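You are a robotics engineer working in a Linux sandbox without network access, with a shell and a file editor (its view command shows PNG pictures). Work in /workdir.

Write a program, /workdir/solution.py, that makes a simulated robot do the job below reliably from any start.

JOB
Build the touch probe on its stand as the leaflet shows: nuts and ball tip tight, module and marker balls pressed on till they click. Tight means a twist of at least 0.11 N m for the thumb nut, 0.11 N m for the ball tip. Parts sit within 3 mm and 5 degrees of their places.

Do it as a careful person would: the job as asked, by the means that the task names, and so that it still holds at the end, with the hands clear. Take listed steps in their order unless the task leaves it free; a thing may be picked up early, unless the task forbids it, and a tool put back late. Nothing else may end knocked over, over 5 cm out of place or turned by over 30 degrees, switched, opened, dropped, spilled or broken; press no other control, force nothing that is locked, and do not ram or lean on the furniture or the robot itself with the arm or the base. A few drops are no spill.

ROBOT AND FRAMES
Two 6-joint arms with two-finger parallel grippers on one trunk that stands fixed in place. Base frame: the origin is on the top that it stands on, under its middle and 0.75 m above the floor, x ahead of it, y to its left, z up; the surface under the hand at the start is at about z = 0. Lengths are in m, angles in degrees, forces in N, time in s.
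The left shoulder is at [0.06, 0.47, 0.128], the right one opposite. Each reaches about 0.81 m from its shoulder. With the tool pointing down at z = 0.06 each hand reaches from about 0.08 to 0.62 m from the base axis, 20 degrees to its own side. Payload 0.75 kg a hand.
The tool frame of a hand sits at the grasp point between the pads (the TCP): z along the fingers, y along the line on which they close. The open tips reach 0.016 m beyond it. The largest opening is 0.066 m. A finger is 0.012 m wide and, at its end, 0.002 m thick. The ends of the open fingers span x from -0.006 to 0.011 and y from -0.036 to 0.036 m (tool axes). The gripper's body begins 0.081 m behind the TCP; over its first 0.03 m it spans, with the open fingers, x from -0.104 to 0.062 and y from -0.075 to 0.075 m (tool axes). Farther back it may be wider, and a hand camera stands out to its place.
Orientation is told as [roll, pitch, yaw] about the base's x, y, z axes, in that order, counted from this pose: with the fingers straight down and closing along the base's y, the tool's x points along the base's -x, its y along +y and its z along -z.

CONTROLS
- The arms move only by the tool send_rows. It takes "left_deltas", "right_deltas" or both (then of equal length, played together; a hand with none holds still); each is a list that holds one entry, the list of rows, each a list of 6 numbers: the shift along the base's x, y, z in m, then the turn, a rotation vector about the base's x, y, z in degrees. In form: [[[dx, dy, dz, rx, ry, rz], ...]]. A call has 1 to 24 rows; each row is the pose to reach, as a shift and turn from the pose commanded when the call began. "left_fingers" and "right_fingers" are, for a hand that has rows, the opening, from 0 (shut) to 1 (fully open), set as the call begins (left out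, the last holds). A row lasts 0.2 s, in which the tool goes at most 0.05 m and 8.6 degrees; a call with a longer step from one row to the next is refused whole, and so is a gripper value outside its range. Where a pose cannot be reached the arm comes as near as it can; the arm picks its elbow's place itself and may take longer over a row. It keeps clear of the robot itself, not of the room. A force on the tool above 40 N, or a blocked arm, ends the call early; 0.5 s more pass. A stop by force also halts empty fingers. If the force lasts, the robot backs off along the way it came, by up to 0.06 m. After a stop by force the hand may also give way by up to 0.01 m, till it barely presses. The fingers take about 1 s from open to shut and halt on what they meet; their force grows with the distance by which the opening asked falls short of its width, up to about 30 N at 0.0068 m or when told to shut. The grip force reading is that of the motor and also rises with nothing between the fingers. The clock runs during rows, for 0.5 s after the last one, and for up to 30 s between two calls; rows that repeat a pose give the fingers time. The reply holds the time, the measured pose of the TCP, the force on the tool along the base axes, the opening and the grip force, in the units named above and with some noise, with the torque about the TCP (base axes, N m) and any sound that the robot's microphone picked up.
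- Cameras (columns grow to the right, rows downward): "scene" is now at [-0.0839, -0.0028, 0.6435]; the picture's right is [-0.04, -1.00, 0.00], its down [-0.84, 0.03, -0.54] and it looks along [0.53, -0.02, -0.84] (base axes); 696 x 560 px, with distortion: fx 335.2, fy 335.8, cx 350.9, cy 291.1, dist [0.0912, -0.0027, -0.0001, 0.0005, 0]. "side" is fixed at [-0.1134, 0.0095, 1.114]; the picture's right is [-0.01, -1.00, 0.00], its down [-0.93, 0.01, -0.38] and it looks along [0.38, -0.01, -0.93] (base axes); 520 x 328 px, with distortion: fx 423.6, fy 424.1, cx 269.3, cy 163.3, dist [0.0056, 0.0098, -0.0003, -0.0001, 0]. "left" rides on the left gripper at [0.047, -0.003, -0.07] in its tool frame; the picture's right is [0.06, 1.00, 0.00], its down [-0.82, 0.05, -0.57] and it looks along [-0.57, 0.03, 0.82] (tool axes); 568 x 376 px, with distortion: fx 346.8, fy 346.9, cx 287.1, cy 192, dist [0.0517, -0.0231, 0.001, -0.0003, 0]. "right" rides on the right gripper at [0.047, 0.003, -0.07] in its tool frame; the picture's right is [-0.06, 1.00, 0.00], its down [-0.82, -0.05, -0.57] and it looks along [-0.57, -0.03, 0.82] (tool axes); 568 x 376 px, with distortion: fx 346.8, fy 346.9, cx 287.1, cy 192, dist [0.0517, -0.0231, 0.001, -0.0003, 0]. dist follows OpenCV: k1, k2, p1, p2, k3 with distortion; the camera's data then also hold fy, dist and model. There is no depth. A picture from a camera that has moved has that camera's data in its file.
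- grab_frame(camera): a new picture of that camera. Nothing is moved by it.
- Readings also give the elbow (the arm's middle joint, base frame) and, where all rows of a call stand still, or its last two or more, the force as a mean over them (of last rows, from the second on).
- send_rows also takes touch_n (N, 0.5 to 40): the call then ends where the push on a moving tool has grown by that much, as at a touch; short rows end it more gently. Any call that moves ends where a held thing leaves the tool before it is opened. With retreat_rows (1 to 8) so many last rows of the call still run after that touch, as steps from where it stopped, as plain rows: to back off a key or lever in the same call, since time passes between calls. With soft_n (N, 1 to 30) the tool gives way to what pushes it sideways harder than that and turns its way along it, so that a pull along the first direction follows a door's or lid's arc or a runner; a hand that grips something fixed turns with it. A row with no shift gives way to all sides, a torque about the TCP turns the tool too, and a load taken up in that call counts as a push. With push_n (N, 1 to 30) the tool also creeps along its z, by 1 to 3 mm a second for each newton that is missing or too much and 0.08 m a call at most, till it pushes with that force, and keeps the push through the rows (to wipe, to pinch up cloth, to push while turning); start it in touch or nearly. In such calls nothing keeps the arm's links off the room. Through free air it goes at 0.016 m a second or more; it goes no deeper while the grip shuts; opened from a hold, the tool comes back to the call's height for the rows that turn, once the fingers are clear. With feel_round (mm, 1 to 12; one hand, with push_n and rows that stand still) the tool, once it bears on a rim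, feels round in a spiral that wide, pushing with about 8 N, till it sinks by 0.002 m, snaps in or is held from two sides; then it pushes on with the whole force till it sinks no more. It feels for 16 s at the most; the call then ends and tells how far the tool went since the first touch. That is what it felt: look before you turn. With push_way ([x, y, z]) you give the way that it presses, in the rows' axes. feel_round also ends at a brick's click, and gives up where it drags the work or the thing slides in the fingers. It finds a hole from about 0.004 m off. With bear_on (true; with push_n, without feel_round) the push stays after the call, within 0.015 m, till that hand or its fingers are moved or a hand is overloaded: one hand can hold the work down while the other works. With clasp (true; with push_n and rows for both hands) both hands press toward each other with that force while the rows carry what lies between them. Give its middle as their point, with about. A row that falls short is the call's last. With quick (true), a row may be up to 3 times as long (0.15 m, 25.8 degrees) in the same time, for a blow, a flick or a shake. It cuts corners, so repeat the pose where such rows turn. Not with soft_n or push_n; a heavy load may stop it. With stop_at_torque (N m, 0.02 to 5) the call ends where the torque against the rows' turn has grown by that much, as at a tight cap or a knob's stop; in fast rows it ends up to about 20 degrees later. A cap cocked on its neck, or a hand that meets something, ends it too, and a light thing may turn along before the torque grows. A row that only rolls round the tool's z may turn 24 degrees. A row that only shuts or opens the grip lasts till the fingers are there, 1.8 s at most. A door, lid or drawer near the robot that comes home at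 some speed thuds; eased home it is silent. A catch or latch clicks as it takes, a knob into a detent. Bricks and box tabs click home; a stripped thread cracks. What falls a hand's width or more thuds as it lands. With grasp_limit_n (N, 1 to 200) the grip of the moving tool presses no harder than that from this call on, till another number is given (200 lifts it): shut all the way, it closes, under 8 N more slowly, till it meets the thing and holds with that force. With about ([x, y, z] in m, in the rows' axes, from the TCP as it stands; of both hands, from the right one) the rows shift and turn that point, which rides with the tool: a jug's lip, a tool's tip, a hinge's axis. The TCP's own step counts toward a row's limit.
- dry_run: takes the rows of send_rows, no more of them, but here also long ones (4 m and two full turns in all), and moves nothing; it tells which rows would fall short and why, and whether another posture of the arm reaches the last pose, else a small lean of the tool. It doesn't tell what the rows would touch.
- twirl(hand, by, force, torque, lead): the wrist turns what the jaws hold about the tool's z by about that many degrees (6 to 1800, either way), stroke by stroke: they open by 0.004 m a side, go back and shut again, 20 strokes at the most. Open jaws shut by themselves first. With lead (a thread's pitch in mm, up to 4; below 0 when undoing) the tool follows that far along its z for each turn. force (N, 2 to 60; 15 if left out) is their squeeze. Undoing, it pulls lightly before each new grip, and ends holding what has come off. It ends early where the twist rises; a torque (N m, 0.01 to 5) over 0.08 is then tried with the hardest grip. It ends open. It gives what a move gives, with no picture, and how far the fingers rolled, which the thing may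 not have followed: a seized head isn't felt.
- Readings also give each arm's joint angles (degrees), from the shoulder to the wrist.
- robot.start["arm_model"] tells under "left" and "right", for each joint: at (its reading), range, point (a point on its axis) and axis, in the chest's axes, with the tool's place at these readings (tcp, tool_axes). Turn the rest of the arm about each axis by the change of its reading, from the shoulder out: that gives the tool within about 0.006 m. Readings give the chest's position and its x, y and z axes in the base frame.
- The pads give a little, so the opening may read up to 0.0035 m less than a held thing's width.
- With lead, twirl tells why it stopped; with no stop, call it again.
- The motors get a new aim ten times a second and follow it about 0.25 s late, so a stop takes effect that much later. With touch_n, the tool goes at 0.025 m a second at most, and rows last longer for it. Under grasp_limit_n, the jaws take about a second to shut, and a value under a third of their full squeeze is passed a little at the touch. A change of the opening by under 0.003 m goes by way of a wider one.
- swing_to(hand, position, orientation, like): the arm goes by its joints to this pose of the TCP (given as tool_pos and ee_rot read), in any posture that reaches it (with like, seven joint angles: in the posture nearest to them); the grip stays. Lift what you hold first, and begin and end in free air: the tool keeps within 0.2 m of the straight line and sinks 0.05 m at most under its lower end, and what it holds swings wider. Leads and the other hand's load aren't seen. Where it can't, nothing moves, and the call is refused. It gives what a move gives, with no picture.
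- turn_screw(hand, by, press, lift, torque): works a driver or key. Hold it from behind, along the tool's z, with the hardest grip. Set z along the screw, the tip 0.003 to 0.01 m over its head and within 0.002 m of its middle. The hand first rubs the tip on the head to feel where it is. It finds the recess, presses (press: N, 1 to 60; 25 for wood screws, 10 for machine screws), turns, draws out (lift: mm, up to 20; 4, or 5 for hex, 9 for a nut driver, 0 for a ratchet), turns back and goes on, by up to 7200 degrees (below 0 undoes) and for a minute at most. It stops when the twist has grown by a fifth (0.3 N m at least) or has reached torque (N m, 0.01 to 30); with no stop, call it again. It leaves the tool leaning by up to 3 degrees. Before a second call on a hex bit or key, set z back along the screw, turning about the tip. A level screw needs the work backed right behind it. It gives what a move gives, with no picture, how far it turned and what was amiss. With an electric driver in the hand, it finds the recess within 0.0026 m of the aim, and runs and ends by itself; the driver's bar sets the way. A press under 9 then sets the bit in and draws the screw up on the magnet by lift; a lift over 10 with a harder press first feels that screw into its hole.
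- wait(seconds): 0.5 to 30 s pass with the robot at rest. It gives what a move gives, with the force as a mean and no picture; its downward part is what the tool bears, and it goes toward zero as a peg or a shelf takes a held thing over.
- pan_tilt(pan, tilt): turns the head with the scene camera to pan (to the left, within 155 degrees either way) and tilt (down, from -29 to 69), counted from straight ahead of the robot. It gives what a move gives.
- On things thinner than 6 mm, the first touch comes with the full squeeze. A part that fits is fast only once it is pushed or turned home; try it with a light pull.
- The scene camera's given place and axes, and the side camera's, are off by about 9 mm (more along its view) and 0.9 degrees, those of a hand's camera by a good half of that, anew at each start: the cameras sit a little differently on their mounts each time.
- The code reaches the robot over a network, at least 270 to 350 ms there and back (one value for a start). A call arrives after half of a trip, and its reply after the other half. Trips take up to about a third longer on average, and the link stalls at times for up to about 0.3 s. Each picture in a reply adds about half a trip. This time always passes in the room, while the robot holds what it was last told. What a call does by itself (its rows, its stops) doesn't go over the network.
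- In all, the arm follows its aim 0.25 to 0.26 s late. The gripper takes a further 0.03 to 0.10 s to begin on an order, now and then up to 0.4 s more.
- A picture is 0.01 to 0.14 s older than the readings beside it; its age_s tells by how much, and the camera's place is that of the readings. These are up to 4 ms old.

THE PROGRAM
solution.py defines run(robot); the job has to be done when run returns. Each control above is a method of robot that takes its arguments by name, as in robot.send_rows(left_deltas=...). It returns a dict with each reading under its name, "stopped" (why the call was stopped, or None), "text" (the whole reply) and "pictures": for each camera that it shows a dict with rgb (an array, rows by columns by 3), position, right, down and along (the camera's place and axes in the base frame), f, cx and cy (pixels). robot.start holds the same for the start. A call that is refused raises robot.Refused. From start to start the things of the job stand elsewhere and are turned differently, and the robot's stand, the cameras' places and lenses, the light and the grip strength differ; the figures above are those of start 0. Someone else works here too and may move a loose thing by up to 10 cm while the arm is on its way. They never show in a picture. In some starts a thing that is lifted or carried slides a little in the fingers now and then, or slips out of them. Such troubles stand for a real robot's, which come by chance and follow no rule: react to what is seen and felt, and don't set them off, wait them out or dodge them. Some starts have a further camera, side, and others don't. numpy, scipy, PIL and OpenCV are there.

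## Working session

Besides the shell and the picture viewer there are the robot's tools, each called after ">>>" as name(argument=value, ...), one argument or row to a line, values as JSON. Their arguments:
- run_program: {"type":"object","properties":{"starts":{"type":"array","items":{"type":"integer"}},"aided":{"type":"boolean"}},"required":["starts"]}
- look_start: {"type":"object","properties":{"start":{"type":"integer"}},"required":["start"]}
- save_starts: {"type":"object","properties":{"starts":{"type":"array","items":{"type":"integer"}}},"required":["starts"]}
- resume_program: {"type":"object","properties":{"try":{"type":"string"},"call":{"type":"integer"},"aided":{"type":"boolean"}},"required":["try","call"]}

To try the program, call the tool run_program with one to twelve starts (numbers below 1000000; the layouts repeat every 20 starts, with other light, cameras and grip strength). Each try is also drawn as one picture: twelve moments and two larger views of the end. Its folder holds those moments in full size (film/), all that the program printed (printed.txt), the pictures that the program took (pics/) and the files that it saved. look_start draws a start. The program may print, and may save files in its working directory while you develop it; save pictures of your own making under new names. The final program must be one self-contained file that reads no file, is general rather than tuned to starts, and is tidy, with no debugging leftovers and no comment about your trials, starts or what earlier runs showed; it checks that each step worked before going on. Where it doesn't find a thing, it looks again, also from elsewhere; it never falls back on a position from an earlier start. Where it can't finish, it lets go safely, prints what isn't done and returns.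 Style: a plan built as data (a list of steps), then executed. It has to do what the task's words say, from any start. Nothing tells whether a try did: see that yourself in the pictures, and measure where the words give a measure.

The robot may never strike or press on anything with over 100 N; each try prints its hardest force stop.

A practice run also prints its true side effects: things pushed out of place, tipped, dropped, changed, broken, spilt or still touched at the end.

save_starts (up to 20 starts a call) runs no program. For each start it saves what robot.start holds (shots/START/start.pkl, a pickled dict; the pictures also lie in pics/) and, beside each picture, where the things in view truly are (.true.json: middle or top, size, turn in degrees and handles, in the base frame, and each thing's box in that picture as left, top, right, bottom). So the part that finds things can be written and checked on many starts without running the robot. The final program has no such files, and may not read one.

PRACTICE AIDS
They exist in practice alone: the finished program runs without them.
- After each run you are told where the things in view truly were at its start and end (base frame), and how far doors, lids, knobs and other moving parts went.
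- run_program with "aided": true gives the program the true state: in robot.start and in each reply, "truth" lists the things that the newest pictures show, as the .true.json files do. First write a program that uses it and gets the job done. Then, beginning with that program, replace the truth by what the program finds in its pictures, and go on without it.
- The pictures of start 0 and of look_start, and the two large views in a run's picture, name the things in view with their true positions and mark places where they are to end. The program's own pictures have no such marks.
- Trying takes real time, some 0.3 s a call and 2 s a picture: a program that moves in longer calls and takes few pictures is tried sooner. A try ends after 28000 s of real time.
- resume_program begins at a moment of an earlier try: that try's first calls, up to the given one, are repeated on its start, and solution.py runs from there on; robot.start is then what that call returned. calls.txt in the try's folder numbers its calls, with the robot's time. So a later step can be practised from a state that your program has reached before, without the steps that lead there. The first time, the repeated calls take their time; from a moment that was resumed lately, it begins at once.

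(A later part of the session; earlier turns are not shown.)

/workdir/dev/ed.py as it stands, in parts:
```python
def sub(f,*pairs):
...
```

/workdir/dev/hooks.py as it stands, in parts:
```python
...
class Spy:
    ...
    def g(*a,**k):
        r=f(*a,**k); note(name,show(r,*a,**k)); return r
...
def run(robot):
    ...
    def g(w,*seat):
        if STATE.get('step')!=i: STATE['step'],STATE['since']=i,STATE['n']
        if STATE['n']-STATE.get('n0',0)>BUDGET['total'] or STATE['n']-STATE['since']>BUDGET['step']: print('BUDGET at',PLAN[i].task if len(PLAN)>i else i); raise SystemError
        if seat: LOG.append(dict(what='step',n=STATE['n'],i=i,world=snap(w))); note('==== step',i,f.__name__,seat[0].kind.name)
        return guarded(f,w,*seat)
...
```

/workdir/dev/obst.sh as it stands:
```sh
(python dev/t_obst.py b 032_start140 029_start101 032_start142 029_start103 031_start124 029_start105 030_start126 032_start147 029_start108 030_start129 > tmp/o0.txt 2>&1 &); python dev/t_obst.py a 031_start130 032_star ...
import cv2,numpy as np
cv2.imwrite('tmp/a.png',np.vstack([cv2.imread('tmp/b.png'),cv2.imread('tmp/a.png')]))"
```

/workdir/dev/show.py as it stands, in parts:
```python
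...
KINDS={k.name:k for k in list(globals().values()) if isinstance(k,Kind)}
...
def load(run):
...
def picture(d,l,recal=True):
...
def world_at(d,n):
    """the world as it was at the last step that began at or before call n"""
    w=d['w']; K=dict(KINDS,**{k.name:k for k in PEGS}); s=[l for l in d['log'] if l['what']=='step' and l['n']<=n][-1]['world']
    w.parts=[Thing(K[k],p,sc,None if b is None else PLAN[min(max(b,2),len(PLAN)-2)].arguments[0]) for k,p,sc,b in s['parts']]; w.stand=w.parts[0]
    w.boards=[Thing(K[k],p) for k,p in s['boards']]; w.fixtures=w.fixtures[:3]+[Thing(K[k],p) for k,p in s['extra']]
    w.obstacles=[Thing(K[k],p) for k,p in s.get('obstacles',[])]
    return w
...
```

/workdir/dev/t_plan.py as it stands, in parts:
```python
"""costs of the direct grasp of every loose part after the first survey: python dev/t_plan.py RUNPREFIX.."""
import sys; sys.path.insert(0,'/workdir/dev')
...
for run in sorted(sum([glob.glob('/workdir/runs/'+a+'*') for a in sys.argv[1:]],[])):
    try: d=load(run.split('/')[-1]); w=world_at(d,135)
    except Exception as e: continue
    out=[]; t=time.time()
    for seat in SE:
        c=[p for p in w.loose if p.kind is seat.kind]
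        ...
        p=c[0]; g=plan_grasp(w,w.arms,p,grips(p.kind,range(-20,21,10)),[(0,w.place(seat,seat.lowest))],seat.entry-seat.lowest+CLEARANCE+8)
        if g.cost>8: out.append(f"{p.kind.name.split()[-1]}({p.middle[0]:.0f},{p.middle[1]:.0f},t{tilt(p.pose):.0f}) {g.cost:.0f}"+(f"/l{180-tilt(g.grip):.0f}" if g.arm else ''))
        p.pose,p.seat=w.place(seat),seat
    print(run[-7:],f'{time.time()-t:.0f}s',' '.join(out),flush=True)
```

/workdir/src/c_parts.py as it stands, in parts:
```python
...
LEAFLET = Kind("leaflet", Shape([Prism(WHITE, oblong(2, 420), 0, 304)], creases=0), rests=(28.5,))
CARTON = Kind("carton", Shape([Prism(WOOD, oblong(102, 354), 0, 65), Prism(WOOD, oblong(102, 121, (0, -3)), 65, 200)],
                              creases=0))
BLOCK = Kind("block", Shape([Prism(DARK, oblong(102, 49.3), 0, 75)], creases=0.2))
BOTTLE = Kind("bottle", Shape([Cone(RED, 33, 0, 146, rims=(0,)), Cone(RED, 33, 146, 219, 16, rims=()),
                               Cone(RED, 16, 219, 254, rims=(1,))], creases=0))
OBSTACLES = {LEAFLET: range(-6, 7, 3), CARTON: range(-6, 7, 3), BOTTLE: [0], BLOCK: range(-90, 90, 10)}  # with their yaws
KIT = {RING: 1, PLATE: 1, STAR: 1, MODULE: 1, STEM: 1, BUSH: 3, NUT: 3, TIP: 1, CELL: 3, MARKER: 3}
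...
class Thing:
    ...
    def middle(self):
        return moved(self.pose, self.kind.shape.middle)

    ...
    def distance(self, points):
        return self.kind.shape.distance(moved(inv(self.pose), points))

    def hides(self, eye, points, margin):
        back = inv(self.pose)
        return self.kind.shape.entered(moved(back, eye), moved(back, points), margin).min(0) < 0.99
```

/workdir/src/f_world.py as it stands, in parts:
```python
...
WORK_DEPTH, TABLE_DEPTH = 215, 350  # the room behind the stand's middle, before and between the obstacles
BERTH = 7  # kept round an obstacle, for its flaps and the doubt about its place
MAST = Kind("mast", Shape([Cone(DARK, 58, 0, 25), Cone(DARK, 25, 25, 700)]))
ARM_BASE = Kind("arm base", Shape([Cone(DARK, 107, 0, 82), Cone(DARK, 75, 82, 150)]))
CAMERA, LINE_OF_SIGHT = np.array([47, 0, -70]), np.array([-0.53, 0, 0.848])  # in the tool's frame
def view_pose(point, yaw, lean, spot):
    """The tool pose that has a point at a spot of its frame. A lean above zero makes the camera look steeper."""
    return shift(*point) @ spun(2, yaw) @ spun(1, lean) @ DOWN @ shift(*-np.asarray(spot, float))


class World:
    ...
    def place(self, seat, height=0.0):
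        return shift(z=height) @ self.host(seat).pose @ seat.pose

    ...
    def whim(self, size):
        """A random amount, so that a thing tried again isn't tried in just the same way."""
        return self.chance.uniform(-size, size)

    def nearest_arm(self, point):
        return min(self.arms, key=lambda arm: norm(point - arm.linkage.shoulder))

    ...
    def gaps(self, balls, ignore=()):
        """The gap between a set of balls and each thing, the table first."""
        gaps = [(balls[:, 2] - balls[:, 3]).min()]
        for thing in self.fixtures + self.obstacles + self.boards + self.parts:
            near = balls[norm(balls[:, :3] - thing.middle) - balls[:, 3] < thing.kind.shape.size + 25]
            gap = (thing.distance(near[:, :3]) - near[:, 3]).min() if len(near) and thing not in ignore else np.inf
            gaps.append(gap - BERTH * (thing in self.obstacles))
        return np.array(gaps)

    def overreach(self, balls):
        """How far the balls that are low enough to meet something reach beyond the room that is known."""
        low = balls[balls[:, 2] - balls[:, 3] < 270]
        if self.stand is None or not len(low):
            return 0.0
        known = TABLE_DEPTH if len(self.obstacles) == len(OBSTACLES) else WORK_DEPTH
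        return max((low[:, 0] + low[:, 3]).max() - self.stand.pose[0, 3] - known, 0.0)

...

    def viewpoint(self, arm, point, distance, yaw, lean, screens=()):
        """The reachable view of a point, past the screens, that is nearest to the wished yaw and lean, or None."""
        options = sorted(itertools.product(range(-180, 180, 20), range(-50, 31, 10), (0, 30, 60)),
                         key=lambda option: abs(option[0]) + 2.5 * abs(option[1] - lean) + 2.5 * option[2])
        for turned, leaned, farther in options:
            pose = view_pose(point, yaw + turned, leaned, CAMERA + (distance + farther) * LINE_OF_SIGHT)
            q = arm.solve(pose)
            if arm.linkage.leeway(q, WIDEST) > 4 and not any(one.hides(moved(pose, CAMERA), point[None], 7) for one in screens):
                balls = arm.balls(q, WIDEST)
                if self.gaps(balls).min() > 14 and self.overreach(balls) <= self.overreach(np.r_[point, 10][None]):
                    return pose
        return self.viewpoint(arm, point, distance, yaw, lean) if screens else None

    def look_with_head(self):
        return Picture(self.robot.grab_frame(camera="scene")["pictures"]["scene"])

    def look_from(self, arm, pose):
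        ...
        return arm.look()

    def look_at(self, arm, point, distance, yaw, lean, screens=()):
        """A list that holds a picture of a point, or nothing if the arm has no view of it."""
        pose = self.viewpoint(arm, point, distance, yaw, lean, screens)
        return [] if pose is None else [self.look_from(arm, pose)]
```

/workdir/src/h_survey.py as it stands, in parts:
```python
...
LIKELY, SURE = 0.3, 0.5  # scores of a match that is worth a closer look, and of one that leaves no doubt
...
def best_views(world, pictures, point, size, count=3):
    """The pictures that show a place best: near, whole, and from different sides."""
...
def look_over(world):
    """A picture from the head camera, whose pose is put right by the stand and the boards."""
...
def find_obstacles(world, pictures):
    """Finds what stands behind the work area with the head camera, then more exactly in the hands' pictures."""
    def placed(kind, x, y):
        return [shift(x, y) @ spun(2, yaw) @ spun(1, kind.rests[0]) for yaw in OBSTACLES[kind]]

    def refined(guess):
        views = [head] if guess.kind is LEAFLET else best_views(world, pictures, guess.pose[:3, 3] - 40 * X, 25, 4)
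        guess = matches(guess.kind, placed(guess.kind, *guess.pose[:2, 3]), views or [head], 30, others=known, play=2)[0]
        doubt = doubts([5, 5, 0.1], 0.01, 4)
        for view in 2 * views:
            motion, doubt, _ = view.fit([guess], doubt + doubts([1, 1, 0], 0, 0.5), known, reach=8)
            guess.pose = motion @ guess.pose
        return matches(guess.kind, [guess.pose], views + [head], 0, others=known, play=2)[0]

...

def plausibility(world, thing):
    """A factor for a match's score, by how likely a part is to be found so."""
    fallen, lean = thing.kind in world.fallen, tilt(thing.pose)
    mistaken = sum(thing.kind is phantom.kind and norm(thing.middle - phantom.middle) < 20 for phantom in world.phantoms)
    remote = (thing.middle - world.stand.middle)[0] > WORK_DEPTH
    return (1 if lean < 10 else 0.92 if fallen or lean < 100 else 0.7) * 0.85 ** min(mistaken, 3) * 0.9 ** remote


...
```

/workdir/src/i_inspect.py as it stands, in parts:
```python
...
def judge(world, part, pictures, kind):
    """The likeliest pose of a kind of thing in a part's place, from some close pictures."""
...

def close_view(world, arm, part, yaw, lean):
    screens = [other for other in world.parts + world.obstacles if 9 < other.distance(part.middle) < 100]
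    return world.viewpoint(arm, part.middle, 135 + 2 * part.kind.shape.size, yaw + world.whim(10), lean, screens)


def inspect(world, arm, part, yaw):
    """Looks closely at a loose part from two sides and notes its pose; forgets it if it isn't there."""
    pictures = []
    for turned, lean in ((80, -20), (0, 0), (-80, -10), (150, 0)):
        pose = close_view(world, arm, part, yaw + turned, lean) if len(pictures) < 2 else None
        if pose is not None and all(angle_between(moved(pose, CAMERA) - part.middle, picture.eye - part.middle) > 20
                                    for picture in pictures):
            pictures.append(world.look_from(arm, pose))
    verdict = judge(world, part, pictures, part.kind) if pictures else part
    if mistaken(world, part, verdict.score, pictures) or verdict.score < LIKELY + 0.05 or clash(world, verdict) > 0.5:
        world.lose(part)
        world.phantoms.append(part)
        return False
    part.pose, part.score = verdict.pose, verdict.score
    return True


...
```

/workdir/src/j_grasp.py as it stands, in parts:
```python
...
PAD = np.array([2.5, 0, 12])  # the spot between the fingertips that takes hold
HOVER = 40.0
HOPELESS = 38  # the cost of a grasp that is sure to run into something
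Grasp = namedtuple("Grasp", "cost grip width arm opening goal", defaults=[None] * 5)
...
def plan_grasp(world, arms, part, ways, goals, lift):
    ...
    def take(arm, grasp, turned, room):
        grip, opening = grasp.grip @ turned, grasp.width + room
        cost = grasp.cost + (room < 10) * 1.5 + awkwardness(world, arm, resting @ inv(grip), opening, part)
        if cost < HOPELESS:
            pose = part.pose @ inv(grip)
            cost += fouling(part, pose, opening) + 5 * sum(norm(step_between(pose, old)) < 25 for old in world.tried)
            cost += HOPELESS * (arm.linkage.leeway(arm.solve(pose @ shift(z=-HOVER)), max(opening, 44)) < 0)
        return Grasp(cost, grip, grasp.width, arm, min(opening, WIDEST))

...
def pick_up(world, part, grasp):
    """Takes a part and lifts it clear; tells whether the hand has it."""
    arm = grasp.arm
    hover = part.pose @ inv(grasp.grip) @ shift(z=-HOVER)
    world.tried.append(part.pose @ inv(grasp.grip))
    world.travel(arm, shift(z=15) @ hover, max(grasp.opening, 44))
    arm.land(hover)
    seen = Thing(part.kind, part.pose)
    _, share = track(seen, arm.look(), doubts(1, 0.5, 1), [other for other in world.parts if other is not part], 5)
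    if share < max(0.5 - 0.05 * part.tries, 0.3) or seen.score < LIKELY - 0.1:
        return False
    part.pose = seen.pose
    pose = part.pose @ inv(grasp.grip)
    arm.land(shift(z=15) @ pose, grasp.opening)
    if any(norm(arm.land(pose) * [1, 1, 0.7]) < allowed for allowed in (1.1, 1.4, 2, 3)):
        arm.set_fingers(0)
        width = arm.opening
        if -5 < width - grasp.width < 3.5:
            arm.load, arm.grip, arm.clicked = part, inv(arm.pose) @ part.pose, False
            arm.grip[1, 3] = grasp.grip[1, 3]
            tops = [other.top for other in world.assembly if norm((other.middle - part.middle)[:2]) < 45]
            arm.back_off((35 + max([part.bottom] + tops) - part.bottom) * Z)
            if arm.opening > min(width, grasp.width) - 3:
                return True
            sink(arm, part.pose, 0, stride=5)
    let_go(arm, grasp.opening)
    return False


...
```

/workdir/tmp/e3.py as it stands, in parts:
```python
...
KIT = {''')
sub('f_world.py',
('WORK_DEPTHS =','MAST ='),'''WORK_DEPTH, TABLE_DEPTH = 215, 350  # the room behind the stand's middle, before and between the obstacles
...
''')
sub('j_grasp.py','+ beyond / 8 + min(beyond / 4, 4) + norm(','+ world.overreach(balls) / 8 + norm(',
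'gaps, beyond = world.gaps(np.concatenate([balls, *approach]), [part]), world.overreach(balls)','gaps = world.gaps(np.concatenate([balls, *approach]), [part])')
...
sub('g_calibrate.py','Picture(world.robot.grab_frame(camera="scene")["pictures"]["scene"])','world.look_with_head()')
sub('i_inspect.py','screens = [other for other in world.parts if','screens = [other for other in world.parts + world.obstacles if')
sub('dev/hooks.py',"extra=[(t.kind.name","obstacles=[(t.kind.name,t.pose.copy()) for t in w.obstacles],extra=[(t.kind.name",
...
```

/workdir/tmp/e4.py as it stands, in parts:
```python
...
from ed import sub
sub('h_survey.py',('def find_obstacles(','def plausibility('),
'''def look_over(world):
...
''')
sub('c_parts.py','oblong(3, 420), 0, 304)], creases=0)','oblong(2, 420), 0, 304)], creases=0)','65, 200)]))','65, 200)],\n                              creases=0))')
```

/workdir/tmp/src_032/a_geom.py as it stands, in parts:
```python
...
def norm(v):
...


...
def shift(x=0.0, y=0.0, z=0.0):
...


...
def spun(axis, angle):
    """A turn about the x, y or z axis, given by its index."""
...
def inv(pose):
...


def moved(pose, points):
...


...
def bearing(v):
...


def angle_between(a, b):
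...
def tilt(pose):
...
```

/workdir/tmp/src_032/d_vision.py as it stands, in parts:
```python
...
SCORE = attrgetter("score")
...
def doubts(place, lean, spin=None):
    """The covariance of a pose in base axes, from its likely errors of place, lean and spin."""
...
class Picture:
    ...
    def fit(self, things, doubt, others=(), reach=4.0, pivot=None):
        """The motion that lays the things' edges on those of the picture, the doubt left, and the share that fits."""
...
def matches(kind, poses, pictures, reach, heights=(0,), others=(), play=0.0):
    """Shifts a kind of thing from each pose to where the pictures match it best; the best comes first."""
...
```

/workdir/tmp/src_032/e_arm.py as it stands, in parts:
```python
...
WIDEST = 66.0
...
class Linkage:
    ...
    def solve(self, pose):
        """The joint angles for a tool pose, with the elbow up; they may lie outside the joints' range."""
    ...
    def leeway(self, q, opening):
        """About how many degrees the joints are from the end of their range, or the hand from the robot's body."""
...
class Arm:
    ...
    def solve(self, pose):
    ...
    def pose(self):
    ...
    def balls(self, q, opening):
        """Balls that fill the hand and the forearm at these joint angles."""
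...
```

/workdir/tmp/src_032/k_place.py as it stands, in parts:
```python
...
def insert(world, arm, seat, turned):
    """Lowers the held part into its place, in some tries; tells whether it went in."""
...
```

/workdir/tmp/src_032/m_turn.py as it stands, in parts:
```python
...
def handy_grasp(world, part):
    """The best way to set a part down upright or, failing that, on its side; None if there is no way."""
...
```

View /workdir/tmp/a.png

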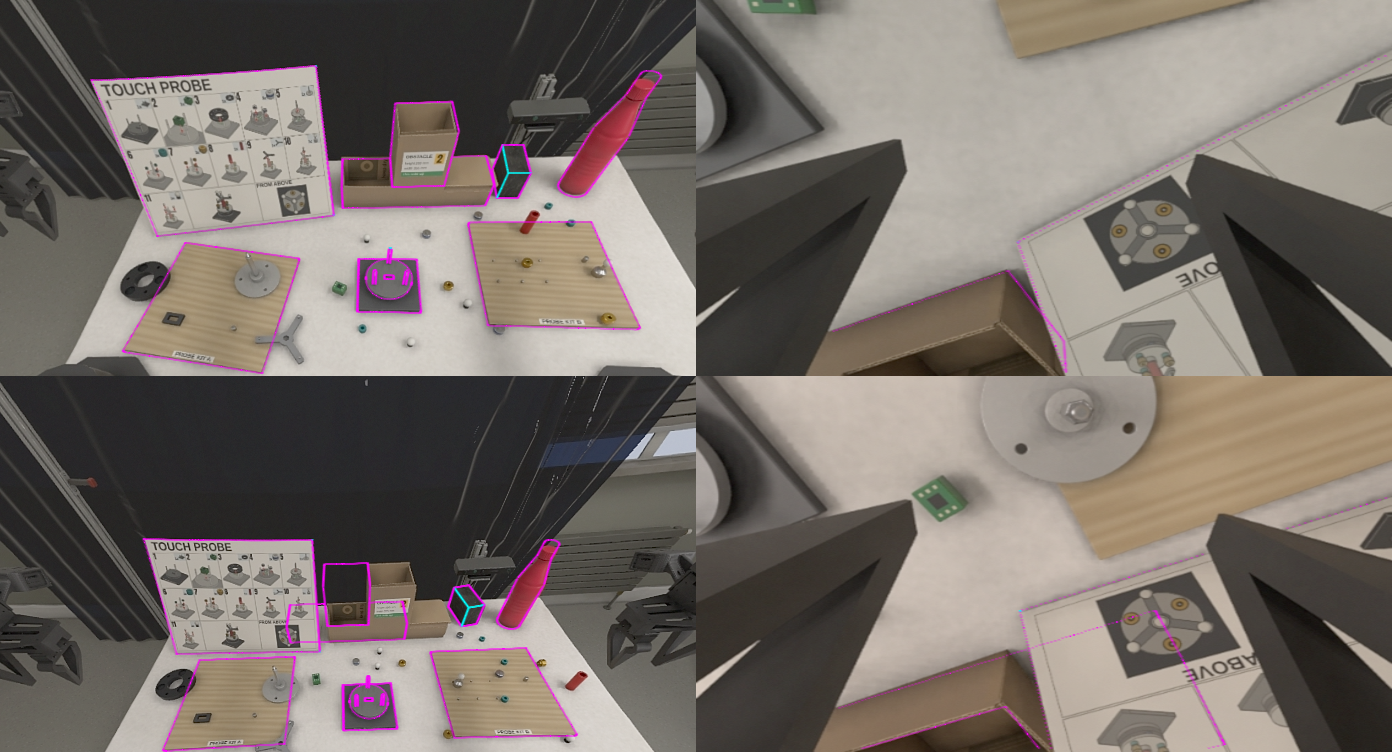

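```bash
cd /workdir && python - <<'E'
import sys; sys.path.insert(0,'dev')
from ed import sub
sub('h_survey.py','[guess.pose], views + [head], 0,','[guess.pose], views + 4 * [head], 0,')
sub('c_parts.py',('OBSTACLES = {','KIT = {'),'''OBSTACLES = {LEAFLET: range(-20, 21, 5), CARTON: range(-20, 21, 5), BOTTLE: [0], BLOCK: range(-90, 90, 10)}  # their yaws
''','219, 254','219, 251')
sub('dev/t_plan.py',"    out=[]; t=time.time()\n","""    out=[]; t=time.time(); f=f"/workdir/tmp/obst_{run.split('/')[-1]}.pkl"
    if os.path.exists(f): w.obstacles=[Thing(KINDS[k],p) for k,p in pickle.load(open(f,'rb'))]
""","world_at(d,135)","world_at(d,150 if '151' in run else 135)",
"        p.pose,p.seat=w.place(seat),seat","""        if g.cost>15: h=handy_grasp(w,p); out.append('>'+(f"{h.cost:.0f}/l{180-tilt(h.grip):.0f}/t{tilt(h.goal):.0f}/gap{w.gaps(h.arm.balls(h.arm.solve(p.pose@inv(h.grip)),h.opening),w.parts+w.boards+w.fixtures)[1:].min():.0f}" if h else 'NONE'))
        p.pose,p.seat=w.place(seat),seat""","g.cost>8","g.cost>13")
E
sh dev/obst.sh | awk '{print $1,$3,$4,$5,$6,$7,$8,$9,$10,$11,$12,$(NF-5),$(NF-4),$(NF-3),$(NF-2),$(NF-1),$NF}'; (timeout 400 python dev/t_plan.py 032_start140 029_start101 032_start142 029_start103 031_start124 029_start105 030_start126 032_start147 029_start108 030_start129 > tmp/o0.txt 2>&1 &); timeout 400 python dev/t_plan.py 031_start130 032_start151 027_start92 029_start113 031_start134 029_start115 032_start156 031_start137 024_start58 032_start159; sleep 10; cat tmp/o0.txt
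```

```text
130 leaflet 0.82 [208. 371.] 0 carton 0.51 [290. -67.] 2 block 0.76 [ 292. -336.] 26
151 leaflet 0.77 [208. 370.] 0 carton 0.48 [292. -68.] 2 block 0.75 [ 278. -306.] 20
t92 leaflet 0.87 [216. 364.] -1 carton 0.50 [291. -73.] 1 block 0.72 [ 300. -320.] -2
113 leaflet 0.78 [197. 351.] 0 carton 0.52 [290. -69.] 1 block 0.74 [ 317. -334.] 15
134 leaflet 0.81 [202. 360.] -3 carton 0.48 [291. -68.] 2 block 0.76 [ 262. -361.] -16
115 leaflet 0.71 [224. 374.] -1 carton 0.54 [291. -69.] 2 block 0.65 [ 348. -321.] 8
156 leaflet 0.87 [200. 366.] 1 carton 0.56 [292. -65.] 2 block 0.68 [ 338. -334.] 5
137 leaflet 0.83 [198. 345.] 1 carton 0.48 [291. -70.] 1 block 0.65 [ 317. -328.] 19
t58 leaflet 0.79 [187. 367.] -1 carton 0.53 [292. -69.] 2 block 0.57 [ 304. -299.] 11
159 leaflet 0.79 [209. 369.] -0 carton 0.50 [291. -70.] 1 block 0.72 [ 298. -363.] 19
140 leaflet 0.84 [222. 372.] 1 carton 0.50 [290. -69.] 1 block 0.84 [ 254. -306.] -4
101 leaflet 0.73 [199. 343.] -0 carton 0.49 [292. -68.] 2 block 0.68 [ 339. -344.] 4
142 leaflet 0.71 [209. 370.] 0 carton 0.52 [292. -69.] 2 -0 block 0.75 [315. 597.] 40
103 leaflet 0.82 [170. 336.] 11 carton 0.49 [291. -67.] 1 block 0.64 [ 320. -304.] -3
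124 leaflet 0.79 [209. 342.] -1 carton 0.50 [291. -72.] 1 block 0.65 [ 341. -333.] 10
105 leaflet 0.83 [207. 368.] -0 carton 0.54 [291. -69.] 1 block 0.71 [ 322. -335.] -20
126 leaflet 0.81 [227. 372.] -0 carton 0.49 [291. -69.] 2 block 0.75 [ 290. -327.] -19
147 leaflet 0.84 [208. 353.] 1 carton 0.52 [292. -70.] 2 block 0.72 [ 296. -313.] 7
108 leaflet 0.86 [209. 368.] 0 carton 0.55 [291. -67.] 1 block 0.72 [ 321. -343.] 20
129 leaflet 0.82 [209. 368.] -0 carton 0.51 [291. -70.] 1 -0 block 0.70 [365. 641.] 40
start58 15s cell(219,-344,t180) inf >17/l140/t90/gapinf star(253,226,t0) 16/l20 >12/l0/t0/gap200
start92 11s stem(198,-372,t90) inf >7/l50/t0/gapinf
tart113 29s ring(347,464,t0) 16/l0 >4/l0/t0/gap66 nut(373,-137,t90) inf >11/l40/t0/gap77 ball(354,-192,t0) inf >11/l50/t0/gap152
tart115 8s module(209,342,t91) inf >23/l60/t12/gapinf star(357,240,t0) 14/l20
tart130 23s ring(436,276,t0) 13/l10 bush(531,-15,t0) 17/l20 >12/l30/t0/gap14 ball(521,-62,t0) 16/l20 >8/l30/t0/gap7
tart134 14s module(249,306,t90) inf >13/l50/t0/gap127 ring(369,402,t0) 13/l10 ball(527,-57,t0) 254/l20 >9/l40/t0/gap23
tart137 11s cell(511,-3,t0) 13/l20 ball(530,-82,t0) 56/l20 >9/l40/t0/gap28
tart151 9s nut(536,-308,t90) inf >15/l110/t90/gap8
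tart156 34s cell(515,-76,t0) 17/l20 >11/l40/t0/gap12 bush(512,-165,t0) 14/l20 ball(504,-27,t0) inf >8/l30/t0/gap28
tart159 12s ring(184,302,t0) 17/l0 >5/l0/t0/gapinf
tart101 11s stem(195,-524,t90) inf >12/l50/t0/gapinf
tart103 15s ring(323,471,t0) 18/l10 >16/l0/t0/gap70
tart105 22s ring(322,446,t0) 16/l0 >4/l0/t0/gap103 cell(190,-430,t0) 13/l20 tip(429,-106,t95) inf >12/l50/t0/gap25 ball(216,-376,t0) inf >11/l10/t0/gapinf
tart108 16s cell(502,-104,t0) 14/l20 ball(475,-329,t0) inf >9/l0/t0/gap65 ball(236,-396,t83) inf >17/l110/t83/gapinf
tart126 8s 
tart129 7s ring(440,477,t0) 15/l10
tart124 7s 
tart140 16s ring(359,392,t0) 16/l0 >16/l0/t0/gap111
tart142 23s cell(530,-4,t0) inf >9/l30/t0/gap11
tart147 10s ring(281,184,t0) 13/l10 nut(526,-314,t90) inf >10/l90/t90/gap3
```

```bash
cd /workdir && python - <<'E'
import sys; sys.path.insert(0,'dev')
from ed import sub
sub('h_survey.py',('    def placed(kind, x, y):','def plausibility('),
'''    def best_match(kind, x, y, views, reach):
        poses = [shift(x, y) @ spun(2, yaw) @ spun(1, kind.rests[0]) for yaw in OBSTACLES[kind]]
        return matches(kind, poses, views, reach, play=2)[0]

    def refined(guess):
        near = best_views(world, pictures, guess.pose[:3, 3] - 40 * X, 25, 4)
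        guess, doubt = best_match(guess.kind, *guess.pose[:2, 3], near + 2 * [head], 25), doubts([5, 5, 0.1], 0.01, 4)
        for view in 2 * [head, *near]:
            motion, doubt, _ = view.fit([guess], doubt + doubts([1, 1, 0], 0, 0.5), world.obstacles, reach=8)
            guess.pose = motion @ guess.pose
        return matches(guess.kind, [guess.pose], near + 4 * [head], 0, play=2)[0]

    head, world.obstacles = look_over(world), []
    for kind in OBSTACLES:
        guesses = [best_match(kind, world.stand.middle[0] + WORK_DEPTH + x, y, [head], 50)
                   for x in (10, 100) for y in range(-540, 541, 90)]
        best = max(map(refined, sorted(guesses, key=SCORE)[-10:]), key=SCORE)
        if best.score > LIKELY:
            world.obstacles.append(best)


''')
sub('dev/t_plan.py',"world_at(d,150 if '151' in run else 135)","world_at(d,[l['n'] for l in d['log'] if l['what']=='step' and len(l['world']['parts'])>1][0])",
"        if g.cost>13:","        gap=w.gaps(g.arm.balls(g.arm.solve(p.pose@inv(g.grip)),g.opening),w.parts+w.boards+w.fixtures)[1:].min() if g.arm else 99\n        if gap<12 and g.cost<15: out.append(f'[{p.kind.name} {g.cost:.0f} gap {gap:.0f}]')\n        if g.cost>13:")
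E
sh dev/obst.sh | sed 's/bottle.*block/block/'; (timeout 400 python dev/t_plan.py 032_start140 029_start101 032_start142 029_start103 031_start124 029_start105 030_start126 032_start147 029_start108 030_start129 > tmp/o0.txt 2>&1 &); timeout 400 python dev/t_plan.py 031_start130 032_start151 027_start92 029_start113 031_start134 029_start115 032_start156 031_start137 024_start58 032_start159; sleep 10; cat tmp/o0.txt
```

```text
130 23s leaflet 0.43 [213. 370.] 0 carton 0.51 [290. -67.] 2 block 0.76 [ 292. -336.] 26
151 23s leaflet 0.52 [211. 370.] 0 carton 0.48 [292. -68.] 2 block 0.71 [ 279. -306.] 20
t92 20s leaflet 0.43 [217. 363.] -0 carton 0.50 [291. -73.] 1 block 0.72 [ 300. -320.] -2
113 26s leaflet 0.50 [196. 353.] 0 carton 0.53 [290. -72.] 1 block 0.73 [ 317. -334.] 15
134 23s leaflet 0.40 [205. 362.] -2 carton 0.48 [291. -68.] 2 block 0.76 [ 262. -361.] -16
115 21s leaflet 0.42 [214. 372.] 0 carton 0.54 [291. -69.] 2 block 0.65 [ 348. -321.] 8
156 21s leaflet 0.52 [205. 370.] 1 carton 0.56 [292. -65.] 2 block 0.68 [ 338. -334.] 5
137 20s leaflet 0.52 [200. 346.] 1 carton 0.48 [291. -70.] 1 block 0.65 [ 317. -328.] 19
t58 21s leaflet 0.41 [195. 368.] -0 carton 0.54 [292. -69.] 2 block 0.53 [ 304. -299.] 11
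159 25s leaflet 0.52 [214. 369.] -1 carton 0.50 [291. -70.] 1 block 0.71 [ 298. -363.] 19
140 25s leaflet 0.53 [210. 371.] -0 carton 0.50 [290. -69.] 1 block 0.84 [ 254. -306.] -4
101 22s leaflet 0.52 [204. 341.] 1 carton 0.49 [292. -68.] 2 block 0.68 [ 339. -344.] 4
142 22s leaflet 0.40 [212. 370.] 0 carton 0.52 [292. -68.] 2 block 0.67 [ 308. -369.] 2
103 25s leaflet 0.48 [167. 336.] 11 carton 0.49 [291. -67.] 1 block 0.66 [ 320. -305.] -3
124 20s leaflet 0.45 [212. 342.] -1 carton 0.49 [291. -72.] 1 block 0.65 [ 341. -333.] 10
105 26s leaflet 0.51 [209. 370.] -0 carton 0.54 [291. -69.] 1 block 0.67 [ 322. -335.] -20
126 22s leaflet 0.41 [213. 370.] 0 carton 0.49 [291. -69.] 2 block 0.75 [ 290. -327.] -19
147 23s leaflet 0.41 [210. 352.] 1 carton 0.52 [292. -70.] 2 block 0.72 [ 296. -313.] 7
108 20s leaflet 0.44 [220. 372.] 1 carton 0.55 [291. -67.] 1 block 0.72 [ 321. -343.] 20
129 22s leaflet 0.39 [213. 370.] -0 carton 0.51 [291. -70.] 1 block 0.68 [ 310. -356.] 28
start58 16s cell(219,-344,t180) inf >17/l140/t90/gapinf star(253,226,t0) 16/l20 >12/l0/t0/gap218
start92 12s stem(198,-372,t90) inf >7/l50/t0/gapinf [marker ball 6 gap 9]
tart113 30s [load cell 12 gap 4] nut(373,-137,t90) inf >11/l40/t0/gap78 ball(354,-192,t0) inf >11/l0/t0/gap92
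tart115 9s module(208,342,t90) inf >19/l60/t12/gapinf [thumb nut 5 gap 8] star(357,240,t0) 14/l20 [marker ball 6 gap 7]
tart130 28s ring(436,276,t0) 13/l10 bush(531,-15,t0) 17/l20 >12/l30/t0/gap14 ball(521,-62,t0) 16/l20 >8/l30/t0/gap7
tart134 13s ring(369,402,t0) 13/l10 ball(527,-57,t0) 245/l20 >9/l40/t0/gap23
tart137 10s cell(511,-3,t0) 13/l20 ball(530,-82,t0) 55/l20 >9/l40/t0/gap28
tart151 8s nut(536,-308,t90) inf >15/l110/t90/gap8
tart156 34s cell(515,-76,t0) 17/l20 >11/l40/t0/gap12 bush(512,-165,t0) 14/l20 [thumb nut 7 gap 4] ball(504,-27,t0) inf >8/l30/t0/gap27
tart159 8s 
tart101 11s [load cell 10 gap 5] stem(195,-524,t90) inf >12/l50/t0/gapinf [ball tip 6 gap 3]
tart103 10s [load cell 7 gap 7]
tart105 23s cell(190,-430,t0) 13/l20 tip(429,-106,t95) inf >12/l50/t0/gap25 ball(216,-376,t0) inf >11/l10/t0/gapinf
tart108 18s cell(502,-104,t0) 14/l20 [spring bush 7 gap 8] ball(475,-329,t0) inf >9/l0/t0/gap66 ball(236,-396,t83) inf >17/l110/t83/gapinf
tart126 10s ring(434,353,t0) 13/l10
tart129 9s ring(440,477,t0) 15/l10
tart124 8s [load cell 8 gap 5] [marker ball 7 gap 7]
tart140 10s [thumb nut 5 gap 8]
tart142 22s cell(530,-4,t0) inf >9/l30/t0/gap11 [marker ball 5 gap 7]
tart147 10s ring(281,184,t0) 13/l10 nut(526,-314,t90) inf >10/l90/t90/gap3
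```

```bash
cd /workdir && python - <<'E'
import sys; sys.path.insert(0,'dev')
from ed import sub
sub('f_world.py','''BERTH = 7  # kept round an obstacle, for its flaps and the doubt about its place
''','',
'''        """The gap between a set of balls and each thing, the table first."""''','''        """The gap between a set of balls and each thing, the table first. Obstacles get a wider berth."""''',
'thing.kind.shape.size + 25]','thing.kind.shape.size + 40]',
'gaps.append(gap - BERTH * (thing in self.obstacles))','gaps.append(0.6 * gap - 4 if thing in self.obstacles else gap)')
sub('j_grasp.py','''            cost += HOPELESS * (arm.linkage.leeway(arm.solve(pose @ shift(z=-HOVER)), max(opening, 44)) < 0)
''','''            hover, spread = arm.solve(pose @ shift(z=-HOVER)), max(opening, PEEKING)
            cost += HOPELESS * (arm.linkage.leeway(hover, spread) < 0)
            cost += 4 * np.exp(-max(world.gaps(arm.balls(hover, spread), [part]).min(), -8) / 4)
''','max(grasp.opening, 44)','max(grasp.opening, PEEKING)','HOPELESS = 38','PEEKING = 44  # the opening through which the camera sees a part from there\nHOPELESS = 38','HOVER = 40.0','HOVER = 40.0  # how far from a part the hand takes its last look at it')
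sub('dev/t_plan.py',"        if g.cost>13:","""        if (p.middle-w.stand.middle)[0]>165:
            arm=g.arm if g.cost<HOPELESS else w.nearest_arm(p.middle); yaw=bearing(-(p.pose@inv(g.grip))[:3,0] if arm is g.arm else p.middle-arm.linkage.shoulder)
            V=[close_view(w,arm,p,yaw+a,b) for a,b in ((80,-20),(0,0),(-80,-10),(150,0))]; E=[moved(v,CAMERA)-p.middle for v in V if v is not None]
            out.append(f"<{p.kind.name[-4:]} "+','.join(f'{norm(e):.0f}/{angle_between(e,E[0]):.0f}' for e in E)+'>')
        if g.cost>13:""")
E
(timeout 500 python dev/t_plan.py 032_start140 029_start101 032_start142 029_start103 031_start124 032_start147 029_start108  > tmp/o0.txt 2>&1 &); timeout 500 python dev/t_plan.py 031_start130 032_start151 029_start113 031_start134 032_start156 031_start137 ; sleep 10; cat tmp/o0.txt
```

```text
tart113 35s [load cell 14 gap 2] <cell 160/0,160/21,160/38,160/34> cell(513,-245,t0) 14/l10 < nut 160/0,160/32,160/81,160/67> < nut 160/0,160/39,160/65,160/20> nut(373,-137,t90) inf >11/l50/t0/gap45 < tip 187/0,187/46,187/75,187/54> ball(354,-192,t0) inf >11/l50/t0/gap90
tart130 33s ring(436,276,t0) 13/l10 <bush 184/0,184/41,154/6,184/14> bush(531,-15,t0) 17/l20 >13/l30/t0/gap6 <ball 161/0,161/18,161/15,161/3> ball(521,-62,t0) 17/l20 >8/l30/t0/gap5
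tart134 16s ring(369,402,t0) 13/l10 [thumb nut 5 gap 11] [thumb nut 5 gap 11] < nut 160/0,160/52,160/64,160/42> <ball 161/0,161/2,161/3,161/9> ball(527,-57,t0) 49/l20 >9/l40/t0/gap14
tart137 16s <cell 160/0,160/64,160/42,160/35> cell(511,-3,t0) 13/l20 <ball 161/0,161/17,161/12,161/25> ball(530,-82,t0) 25/l20 >9/l40/t0/gap17
tart151 13s [load cell 11 gap 8] <bush 154/0,154/27,154/52,154/61> < nut 160/0,160/32,160/81,160/67> < nut 160/0,160/29,160/53,160/24> nut(536,-308,t90) inf >15/l110/t90/gap5
tart156 38s <cell 160/0,160/54,160/66,160/2> cell(515,-76,t0) 17/l20 >11/l40/t0/gap20 <bush 154/0,154/61,154/78,154/23> bush(512,-165,t0) 14/l20 [thumb nut 9 gap 2] < nut 160/0,160/23,160/30,160/20> <ball 161/0,161/25,161/42,161/53> ball(504,-27,t0) inf >8/l30/t0/gap17
tart101 15s [sensor ring 13 gap 10] [load cell 11 gap 7] <cell 160/0,160/70,160/79,160/2> stem(195,-524,t90) inf >12/l50/t0/gapinf [ball tip 7 gap 2] < tip 187/0,187/49,187/69,187/32> <ball 161/0,161/62,161/88,161/41>
tart103 14s [load cell 8 gap 2] <cell 160/0,160/36,160/64,160/25> <bush 154/0,154/32,154/81,154/67> [spring bush 6 gap 8] <bush 154/0,154/22,154/15,154/44>
tart108 22s cell(502,-104,t0) 14/l20 [load cell 11 gap 8] <cell 160/0,190/54,160/49,160/23> [spring bush 8 gap 5] <bush 154/0,154/55,154/71,154/36> < tip 187/0,187/49,187/91,187/32> ball(475,-329,t0) inf >9/l0/t0/gap40 <ball 161/0,161/49,161/86,161/54> ball(236,-396,t83) inf >17/l110/t83/gapinf
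tart124 12s [load cell 12 gap 9] [load cell 9 gap 3] <cell 160/0,160/27,160/25,160/23> <bush 154/0,154/32,154/59,154/60> [marker ball 8 gap 4] <ball 161/0,161/41,161/20,161/1>
tart140 13s 
tart142 30s <cell 160/0,160/6,160/45,160/2> cell(530,-4,t0) inf >10/l30/t0/gap7 [spring bush 7 gap 10] <bush 154/0,154/42,154/69,154/53> [marker ball 6 gap 4] <ball 161/0,191/57,191/65,161/11>
tart147 15s ring(281,184,t0) 13/l10 <bush 154/0,154/47,154/75,154/31> < nut 160/0,160/23,160/59,160/53> nut(526,-314,t90) inf >12/l90/t90/gap2
```

```bash
cd /workdir && python - <<'E'
import sys; sys.path.insert(0,'dev')
from ed import sub
sub('f_world.py',('    def viewpoint(','    def look_with_head('),
'''    def viewpoint(self, arm, point, distance, yaw, lean, suits=None):
        """The reachable view of a point that is nearest to the wished one, or None.

        If it can be, the camera is in a place that suits.
        """
        options = sorted(itertools.product(range(-180, 180, 20), range(-50, 31, 10), (0, 30, 60)),
                         key=lambda option: abs(option[0]) + 2.5 * abs(option[1] - lean) + 2.5 * option[2])
        for turned, leaned, farther in options:
            pose = view_pose(point, yaw + turned, leaned, CAMERA + (distance + farther) * LINE_OF_SIGHT)
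            q = arm.solve(pose)
            if arm.linkage.leeway(q, WIDEST) > 4 and (not suits or suits(moved(pose, CAMERA))):
                balls = arm.balls(q, WIDEST)
                if self.gaps(balls).min() > 14 and not self.overreach(balls):
                    return pose
        return self.viewpoint(arm, point, distance, yaw, lean) if suits else None

''',
'def look_at(self, arm, point, distance, yaw, lean, screens=()):','def look_at(self, arm, point, distance, yaw, lean):',
'self.viewpoint(arm, point, distance, yaw, lean, screens)','self.viewpoint(arm, point, distance, yaw, lean)')
sub('i_inspect.py',('def close_view(','    verdict = judge('),
'''def close_view(world, arm, part, yaw, lean, earlier=()):
    """A pose from which to see a part past its neighbours, and not as in earlier pictures; None if there is none."""
    def suits(eye):
        return (all(angle_between(eye - middle, picture.eye - middle) > 25 for picture in earlier)
                and not any(screen.hides(eye, middle[None], 7) for screen in screens))

    middle = part.middle
    screens = [other for other in world.parts + world.obstacles if 9 < other.distance(middle) < 100]
    return world.viewpoint(arm, middle, 135 + 2 * part.kind.shape.size, yaw + world.whim(10), lean, suits)


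def inspect(world, arm, part, yaw):
    """Looks closely at a loose part from two sides and notes its pose; forgets it if it isn't there."""
    pictures = []
    for turned, lean in ((80, -20), (0, 0)):
        pose = close_view(world, arm, part, yaw + turned, lean, pictures)
        if pose is not None:
            pictures.append(world.look_from(arm, pose))
''')
E
python dev/check.py; head -42 runs/032_start151/notes.txt | grep sight_ | cut -c1-120; awk '$1>=780 && $1<=836' runs/032_start140/notes.txt | cut -c1-190;  awk '$1>=960 && $1<=981' runs/032_start142/notes.txt | cut -c1-190; python dev/calls.py 032_start142 966 978 | cut -c1-200
```

```text
undefined set()
7 sight_stand (array([282.1, -67.5,   3.2,   7. ,   2.2]), np.float64(0.56))
9 sight_stand (array([326.2, -31.9,   0.4,   3.5,  -1.5]), np.float64(0.87))
11 sight_stand (array([314.6,  -5.7,  -0.1,   5.5,   3.9]), np.float64(0.82))
13 sight_stand (array([343.2, -22.8,  -0.2,   0.7,   2.6]), np.float64(0.88))
15 sight_stand (array([347.9, -20.4,  -1.5,   0.2,   1.6]), np.float64(0.82))
17 sight_stand (array([377.8, -14. ,  -0.1,   0.2,   4.9]), np.float64(0.86))
19 sight_stand (array([377.4, -15.3,   0.6,   0.1,   4.7]), np.float64(0.93))
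21 sight_stand (array([376. , -14.8,   0.3,   0.2,   4.9]), np.float64(0.82))
21 sight_fingers [-0.56 -1.02 -0.93 -0.08 -0.05 -0.01]
24 sight_stand (array([317.8, -60.8,  10.8,   3.4,  -0.1]), np.float64(0.54))
26 sight_stand (array([338.1, -39.1, -11.1,   2.9,   0.5]), np.float64(0.88))
28 sight_stand (array([332.1, -85.6,   5. ,   2.7,  -3.9]), np.float64(0.18))
30 sight_stand (array([333.4, -87.7, -11.8,   1.3, 177.4]), np.float64(0.17))
32 sight_stand (array([309.1, -64. ,  -6. ,   2.4,  -2.3]), np.float64(0.43))
34 sight_stand (array([337. , -23.4,  -5.3,   2.6,  -2.7]), np.float64(0.36))
36 sight_stand (array([335.1, -23.7,  -1.7,   3.1,  -2. ]), np.float64(0.24))
38 sight_stand (array([312. , -59.4,  -4.4,   0.6,  -2.3]), np.float64(0.75))
38 sight_fingers None
41 sight_stand (array([317.4, -52.9,  -0.3,   0.1,  -1. ]), np.float64(0.91))
43 sight_stand (array([349.3, -35. ,   0.8,   0.1,  -1.6]), np.float64(0.89))
45 sight_stand (array([358.6, -33.8,  -0.2,   0. ,   1.2]), np.float64(0.86))
47 sight_stand (array([354.5, -30. ,  -0.4,   0.4,   0.6]), np.float64(0.88))
49 sight_stand (array([354. , -27.8,  -0.6,   0.3,   1.6]), np.float64(0.82))
51 sight_stand (array([355.1, -28.4,  -0.2,   0.2,   1.8]), np.float64(0.86))
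53 sight_stand (array([354.6, -29.1,   0.5,   0.1,   2.2]), np.float64(0.93))
780 sight_assembly 0.8 [-0.27 -0.33 -0.57  0.29] stand [280.3  -1.5  -0.3   0.   -0. ] host [-0.19 -0.04  0.    0.08 -0.05  0.08] now [-0.37  0.44 -0.15 -0.06  0.09]
780 seated 0.2 0.79 [ 0.3  0.3  0.2  0.4 -0.2  0. ] true (array([280.,   1., 103.]), 0, 178.0)
780 ==== step 18 build_in marker star
780 plan_grasp star cost 5.4 left open 27 lean 0
785 judge star [185.26 205.7   13.72] tilt 0 score 0.63 views 2 true (array([191., 218.,  15.]), 0, 157.0)
785 plan_grasp star cost 5.0 left open 27 lean 0
792 pick_up True opening 11.7 grip-plan [-0.35  0.   -0.83  0.2  -0.25 -0.1 ]
797 sight_assembly 0.79 [ 0.38 -0.33  0.36 -0.01] stand [280.7  -1.8   0.    0.   -0. ] host [ 0.16 -0.1  -0.   -0.    0.   -0.  ] now [-0.23  0.38 -0.15 -0.06  0.09]
801 sight_load 0.75 [-0.08 -0.28 -0.49  1.58  0.22  0.11]
803 sink to 3.0 at 8.1 miss [0.6  0.23] askew [0.2 0.1 0.4] F [ 0.2 -0.1  6.7]
804 sink to 3.0 at 8.2 miss [0.04 0.26] askew [0.2 0.1 0.2] F [-1.8  0.5  5.7]
805 sink to 3.0 at 7.8 miss [-0.36 -0.35] askew [0.1 0.1 0. ] F [0.7 2.9 6.2]
809 sight_assembly 0.79 [ 0.23  0.26 -0.07 -0.  ] stand [281.   -1.5  -0.    0.   -0. ] host [ 0.06 -0.04 -0.   -0.    0.   -0.  ] now [-0.17  0.34 -0.15 -0.06  0.09]
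813 sight_load 0.76 [-0.02 -0.02 -0.03  0.1  -0.04  0.  ]
816 sink to 3.0 at 6.6 miss [ 0.54 -0.82] askew [ 0.3 -0.   0.3] F [-2.   4.   6.8]
817 sink to 3.0 at 7.5 miss [-0.08 -0.15] askew [ 0.3 -0.   0.1] F [-0.5  2.1  7.7]
818 sink to 3.0 at 7.7 miss [1.23 0.04] askew [ 0.3 -0.1  0.3] F [-1.2  2.5  9.6]
822 sight_assembly 0.8 [-0.03  0.09  0.15  0.01] stand [280.9  -1.4   0.1   0.   -0. ] host [ 0.04 -0.08 -0.   -0.    0.   -0.  ] now [-0.14  0.26 -0.15 -0.05  0.08]
826 sight_load 0.77 [-0.1  -0.03 -0.04 -0.01 -0.28  0.05]
830 sink to 3.0 at 0.1 miss [ 0.24 -0.48] askew [-0.1 -0.1  0.2] F [ 0.3 -1.   3.2]
831 sink to -3.0 at -0.1 miss [ 0.27 -0.4 ] askew [-0.1 -0.1  0.3] F [ 1.2 -0.6  9.1]
831 insert True
835 sight_assembly 0.85 [ 0.06  0.58 -0.28  0.18] stand [281.   -0.9  -0.2   0.    0.1] host [-0.07  0.08  0.    0.    0.   -0.  ] now [-0.21  0.34 -0.15 -0.05  0.08]
835 seated -0.0 0.8 [ 0.  -0.1 -0.   0.1 -0.3 -0.2] true (array([286.,  -9., 138.]), 0, 30.0)
835 ==== step 19 build_in ball tip
835 plan_grasp tip cost 5.4 right open 36 lean 10
964 pick_up True opening 14.5 grip-plan [ 0.13  0.    0.34  0.33  0.13 -0.18]
967 sight_load 0.9 [ 0.28 -0.25 -0.92 -0.1   0.4  -0.01]
967 sight_assembly 0.77 [ 0.12 -0.21  0.33 -0.12] stand [324.9 -46.8   0.3   0.    0.4] host [-0.11 -0.2   0.    0.    0.    0.  ] now [-0.27  1.19 -0.12  0.04 60.02]
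969 sink to 2.5 at 0.0 miss [-0.27  0.26] askew [-0.  -0.2  0. ] F [3.5 6.6 4. ]
969 sink to -2.0 at 0.0 miss [-0.27  0.26] askew [-0.  -0.2  0. ] F [3.5 6.6 4. ]
970 click_home False
972 sight_load 0.89 [ 0.03  0.02 -0.14 -0.09 -0.16  0.02]
972 sight_assembly 0.85 [-0.35 -0.28  0.02 -0.03] stand [324.5 -47.1   0.3   0.    0.3] host [-0.06 -0.03  0.   -0.   -0.   -0.05] now [-0.33  1.16 -0.12  0.04 59.98]
975 sink to 2.5 at 4.5 miss [-1.09 -0.63] askew [-0.4  0.1 -0.1] F [ 2.5  4.6 10. ]
975 sink to -2.0 at 4.5 miss [-1.09 -0.63] askew [-0.4  0.1 -0.1] F [ 2.5  4.6 10. ]
977 click_home True
977 insert True
981 sight_assembly 0.68 [ 0.29 -0.02 -0.61  0.01] stand [324.8 -47.1  -0.3   0.    0.4] host [-0.1   0.11  0.    0.    0.    0.15] now [-0.43  1.27 -0.12  0.04 60.12]
981 seated 0.2 0.77 [ 0.1  0.   0.2  0.  -0.   0. ] true (array([355.,  -5., 150.]), 0, 106.0)
981 ==== step 22 build_in marker ball
981 plan_grasp ball cost 5.2 right open 30 lean 0
966 2174.5 land<land 10 [  1.3  -1.  -14.2] got [ -2.1   3.  -12.2] z188.1 o14.5 g33 F [1.2, 2.4, 2.2]  
968 2178.7 land<land 10 [ 0.6 -1.3 -9.3] got [ -0.4  -1.3 -11.3] z176.8 o14.5 g32 F [2.5, 3.9, 2.3]  
969 2181.5 land<land 10 [ 0.6  0.2 -9.8] got [  1.2  -0.3 -11. ] z165.8 o14.5 g33 F [3.5, 6.6, 4.0]  {'heard': 'snap'}
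970 2183.0 relax<click_home 3 [-1.   0.2  6.4] got [-0.2 -0.2 -0.5] z165.3 o14.5 g33 F [-1.3, -1.4, -2.9]  {'heard': 'pop'}
971 2186.0 land<land 11 [ 0.8 -0.7 19.6] got [ 0.7 -1.  32.5] z197.8 o14.5 g34 F [-0.1, -0.3, 1.6]  
973 2190.4 land<land 10 [ -0.5   0.6 -16.7] got [ -1.8   0.4 -24.6] z173.2 o14.5 g33 F [-1.5, -3.4, -2.1]  
974 2193.3 land<land 10 [ 0.3  0.5 -8.8] got [ 2.5  1.4 -0.9] z172.3 o14.5 g33 F [1.0, 2.2, 2.8]  
975 2194.6 lower<sink 2 [-0.   0.  -2.2] got [-0.8 -0.1 -2.1] z170.2 o14.5 g33 F [2.5, 4.6, 10.0]  
976 2196.1 press<click_home 3 [-0.8 -1.  -5.9] got [-0.8  0.2 -5. ] z165.2 o14.5 g33 F [-2.0, -1.1, 2.1]  {'heard': 'snap'}
977 2197.5 relax<click_home 3 [-0.9  1.8 14.1] got [0.1 0.  0.1] z165.3 o14.5 g33 F [2.6, 4.7, -1.2]  
978 2198.9 set_fingers<let_go 2 [0. 0. 0.] got [0. 0. 0.] z165.3 o24.2 g0 F [3.0, 4.8, -0.1] {'fingers': 0.36} 
```

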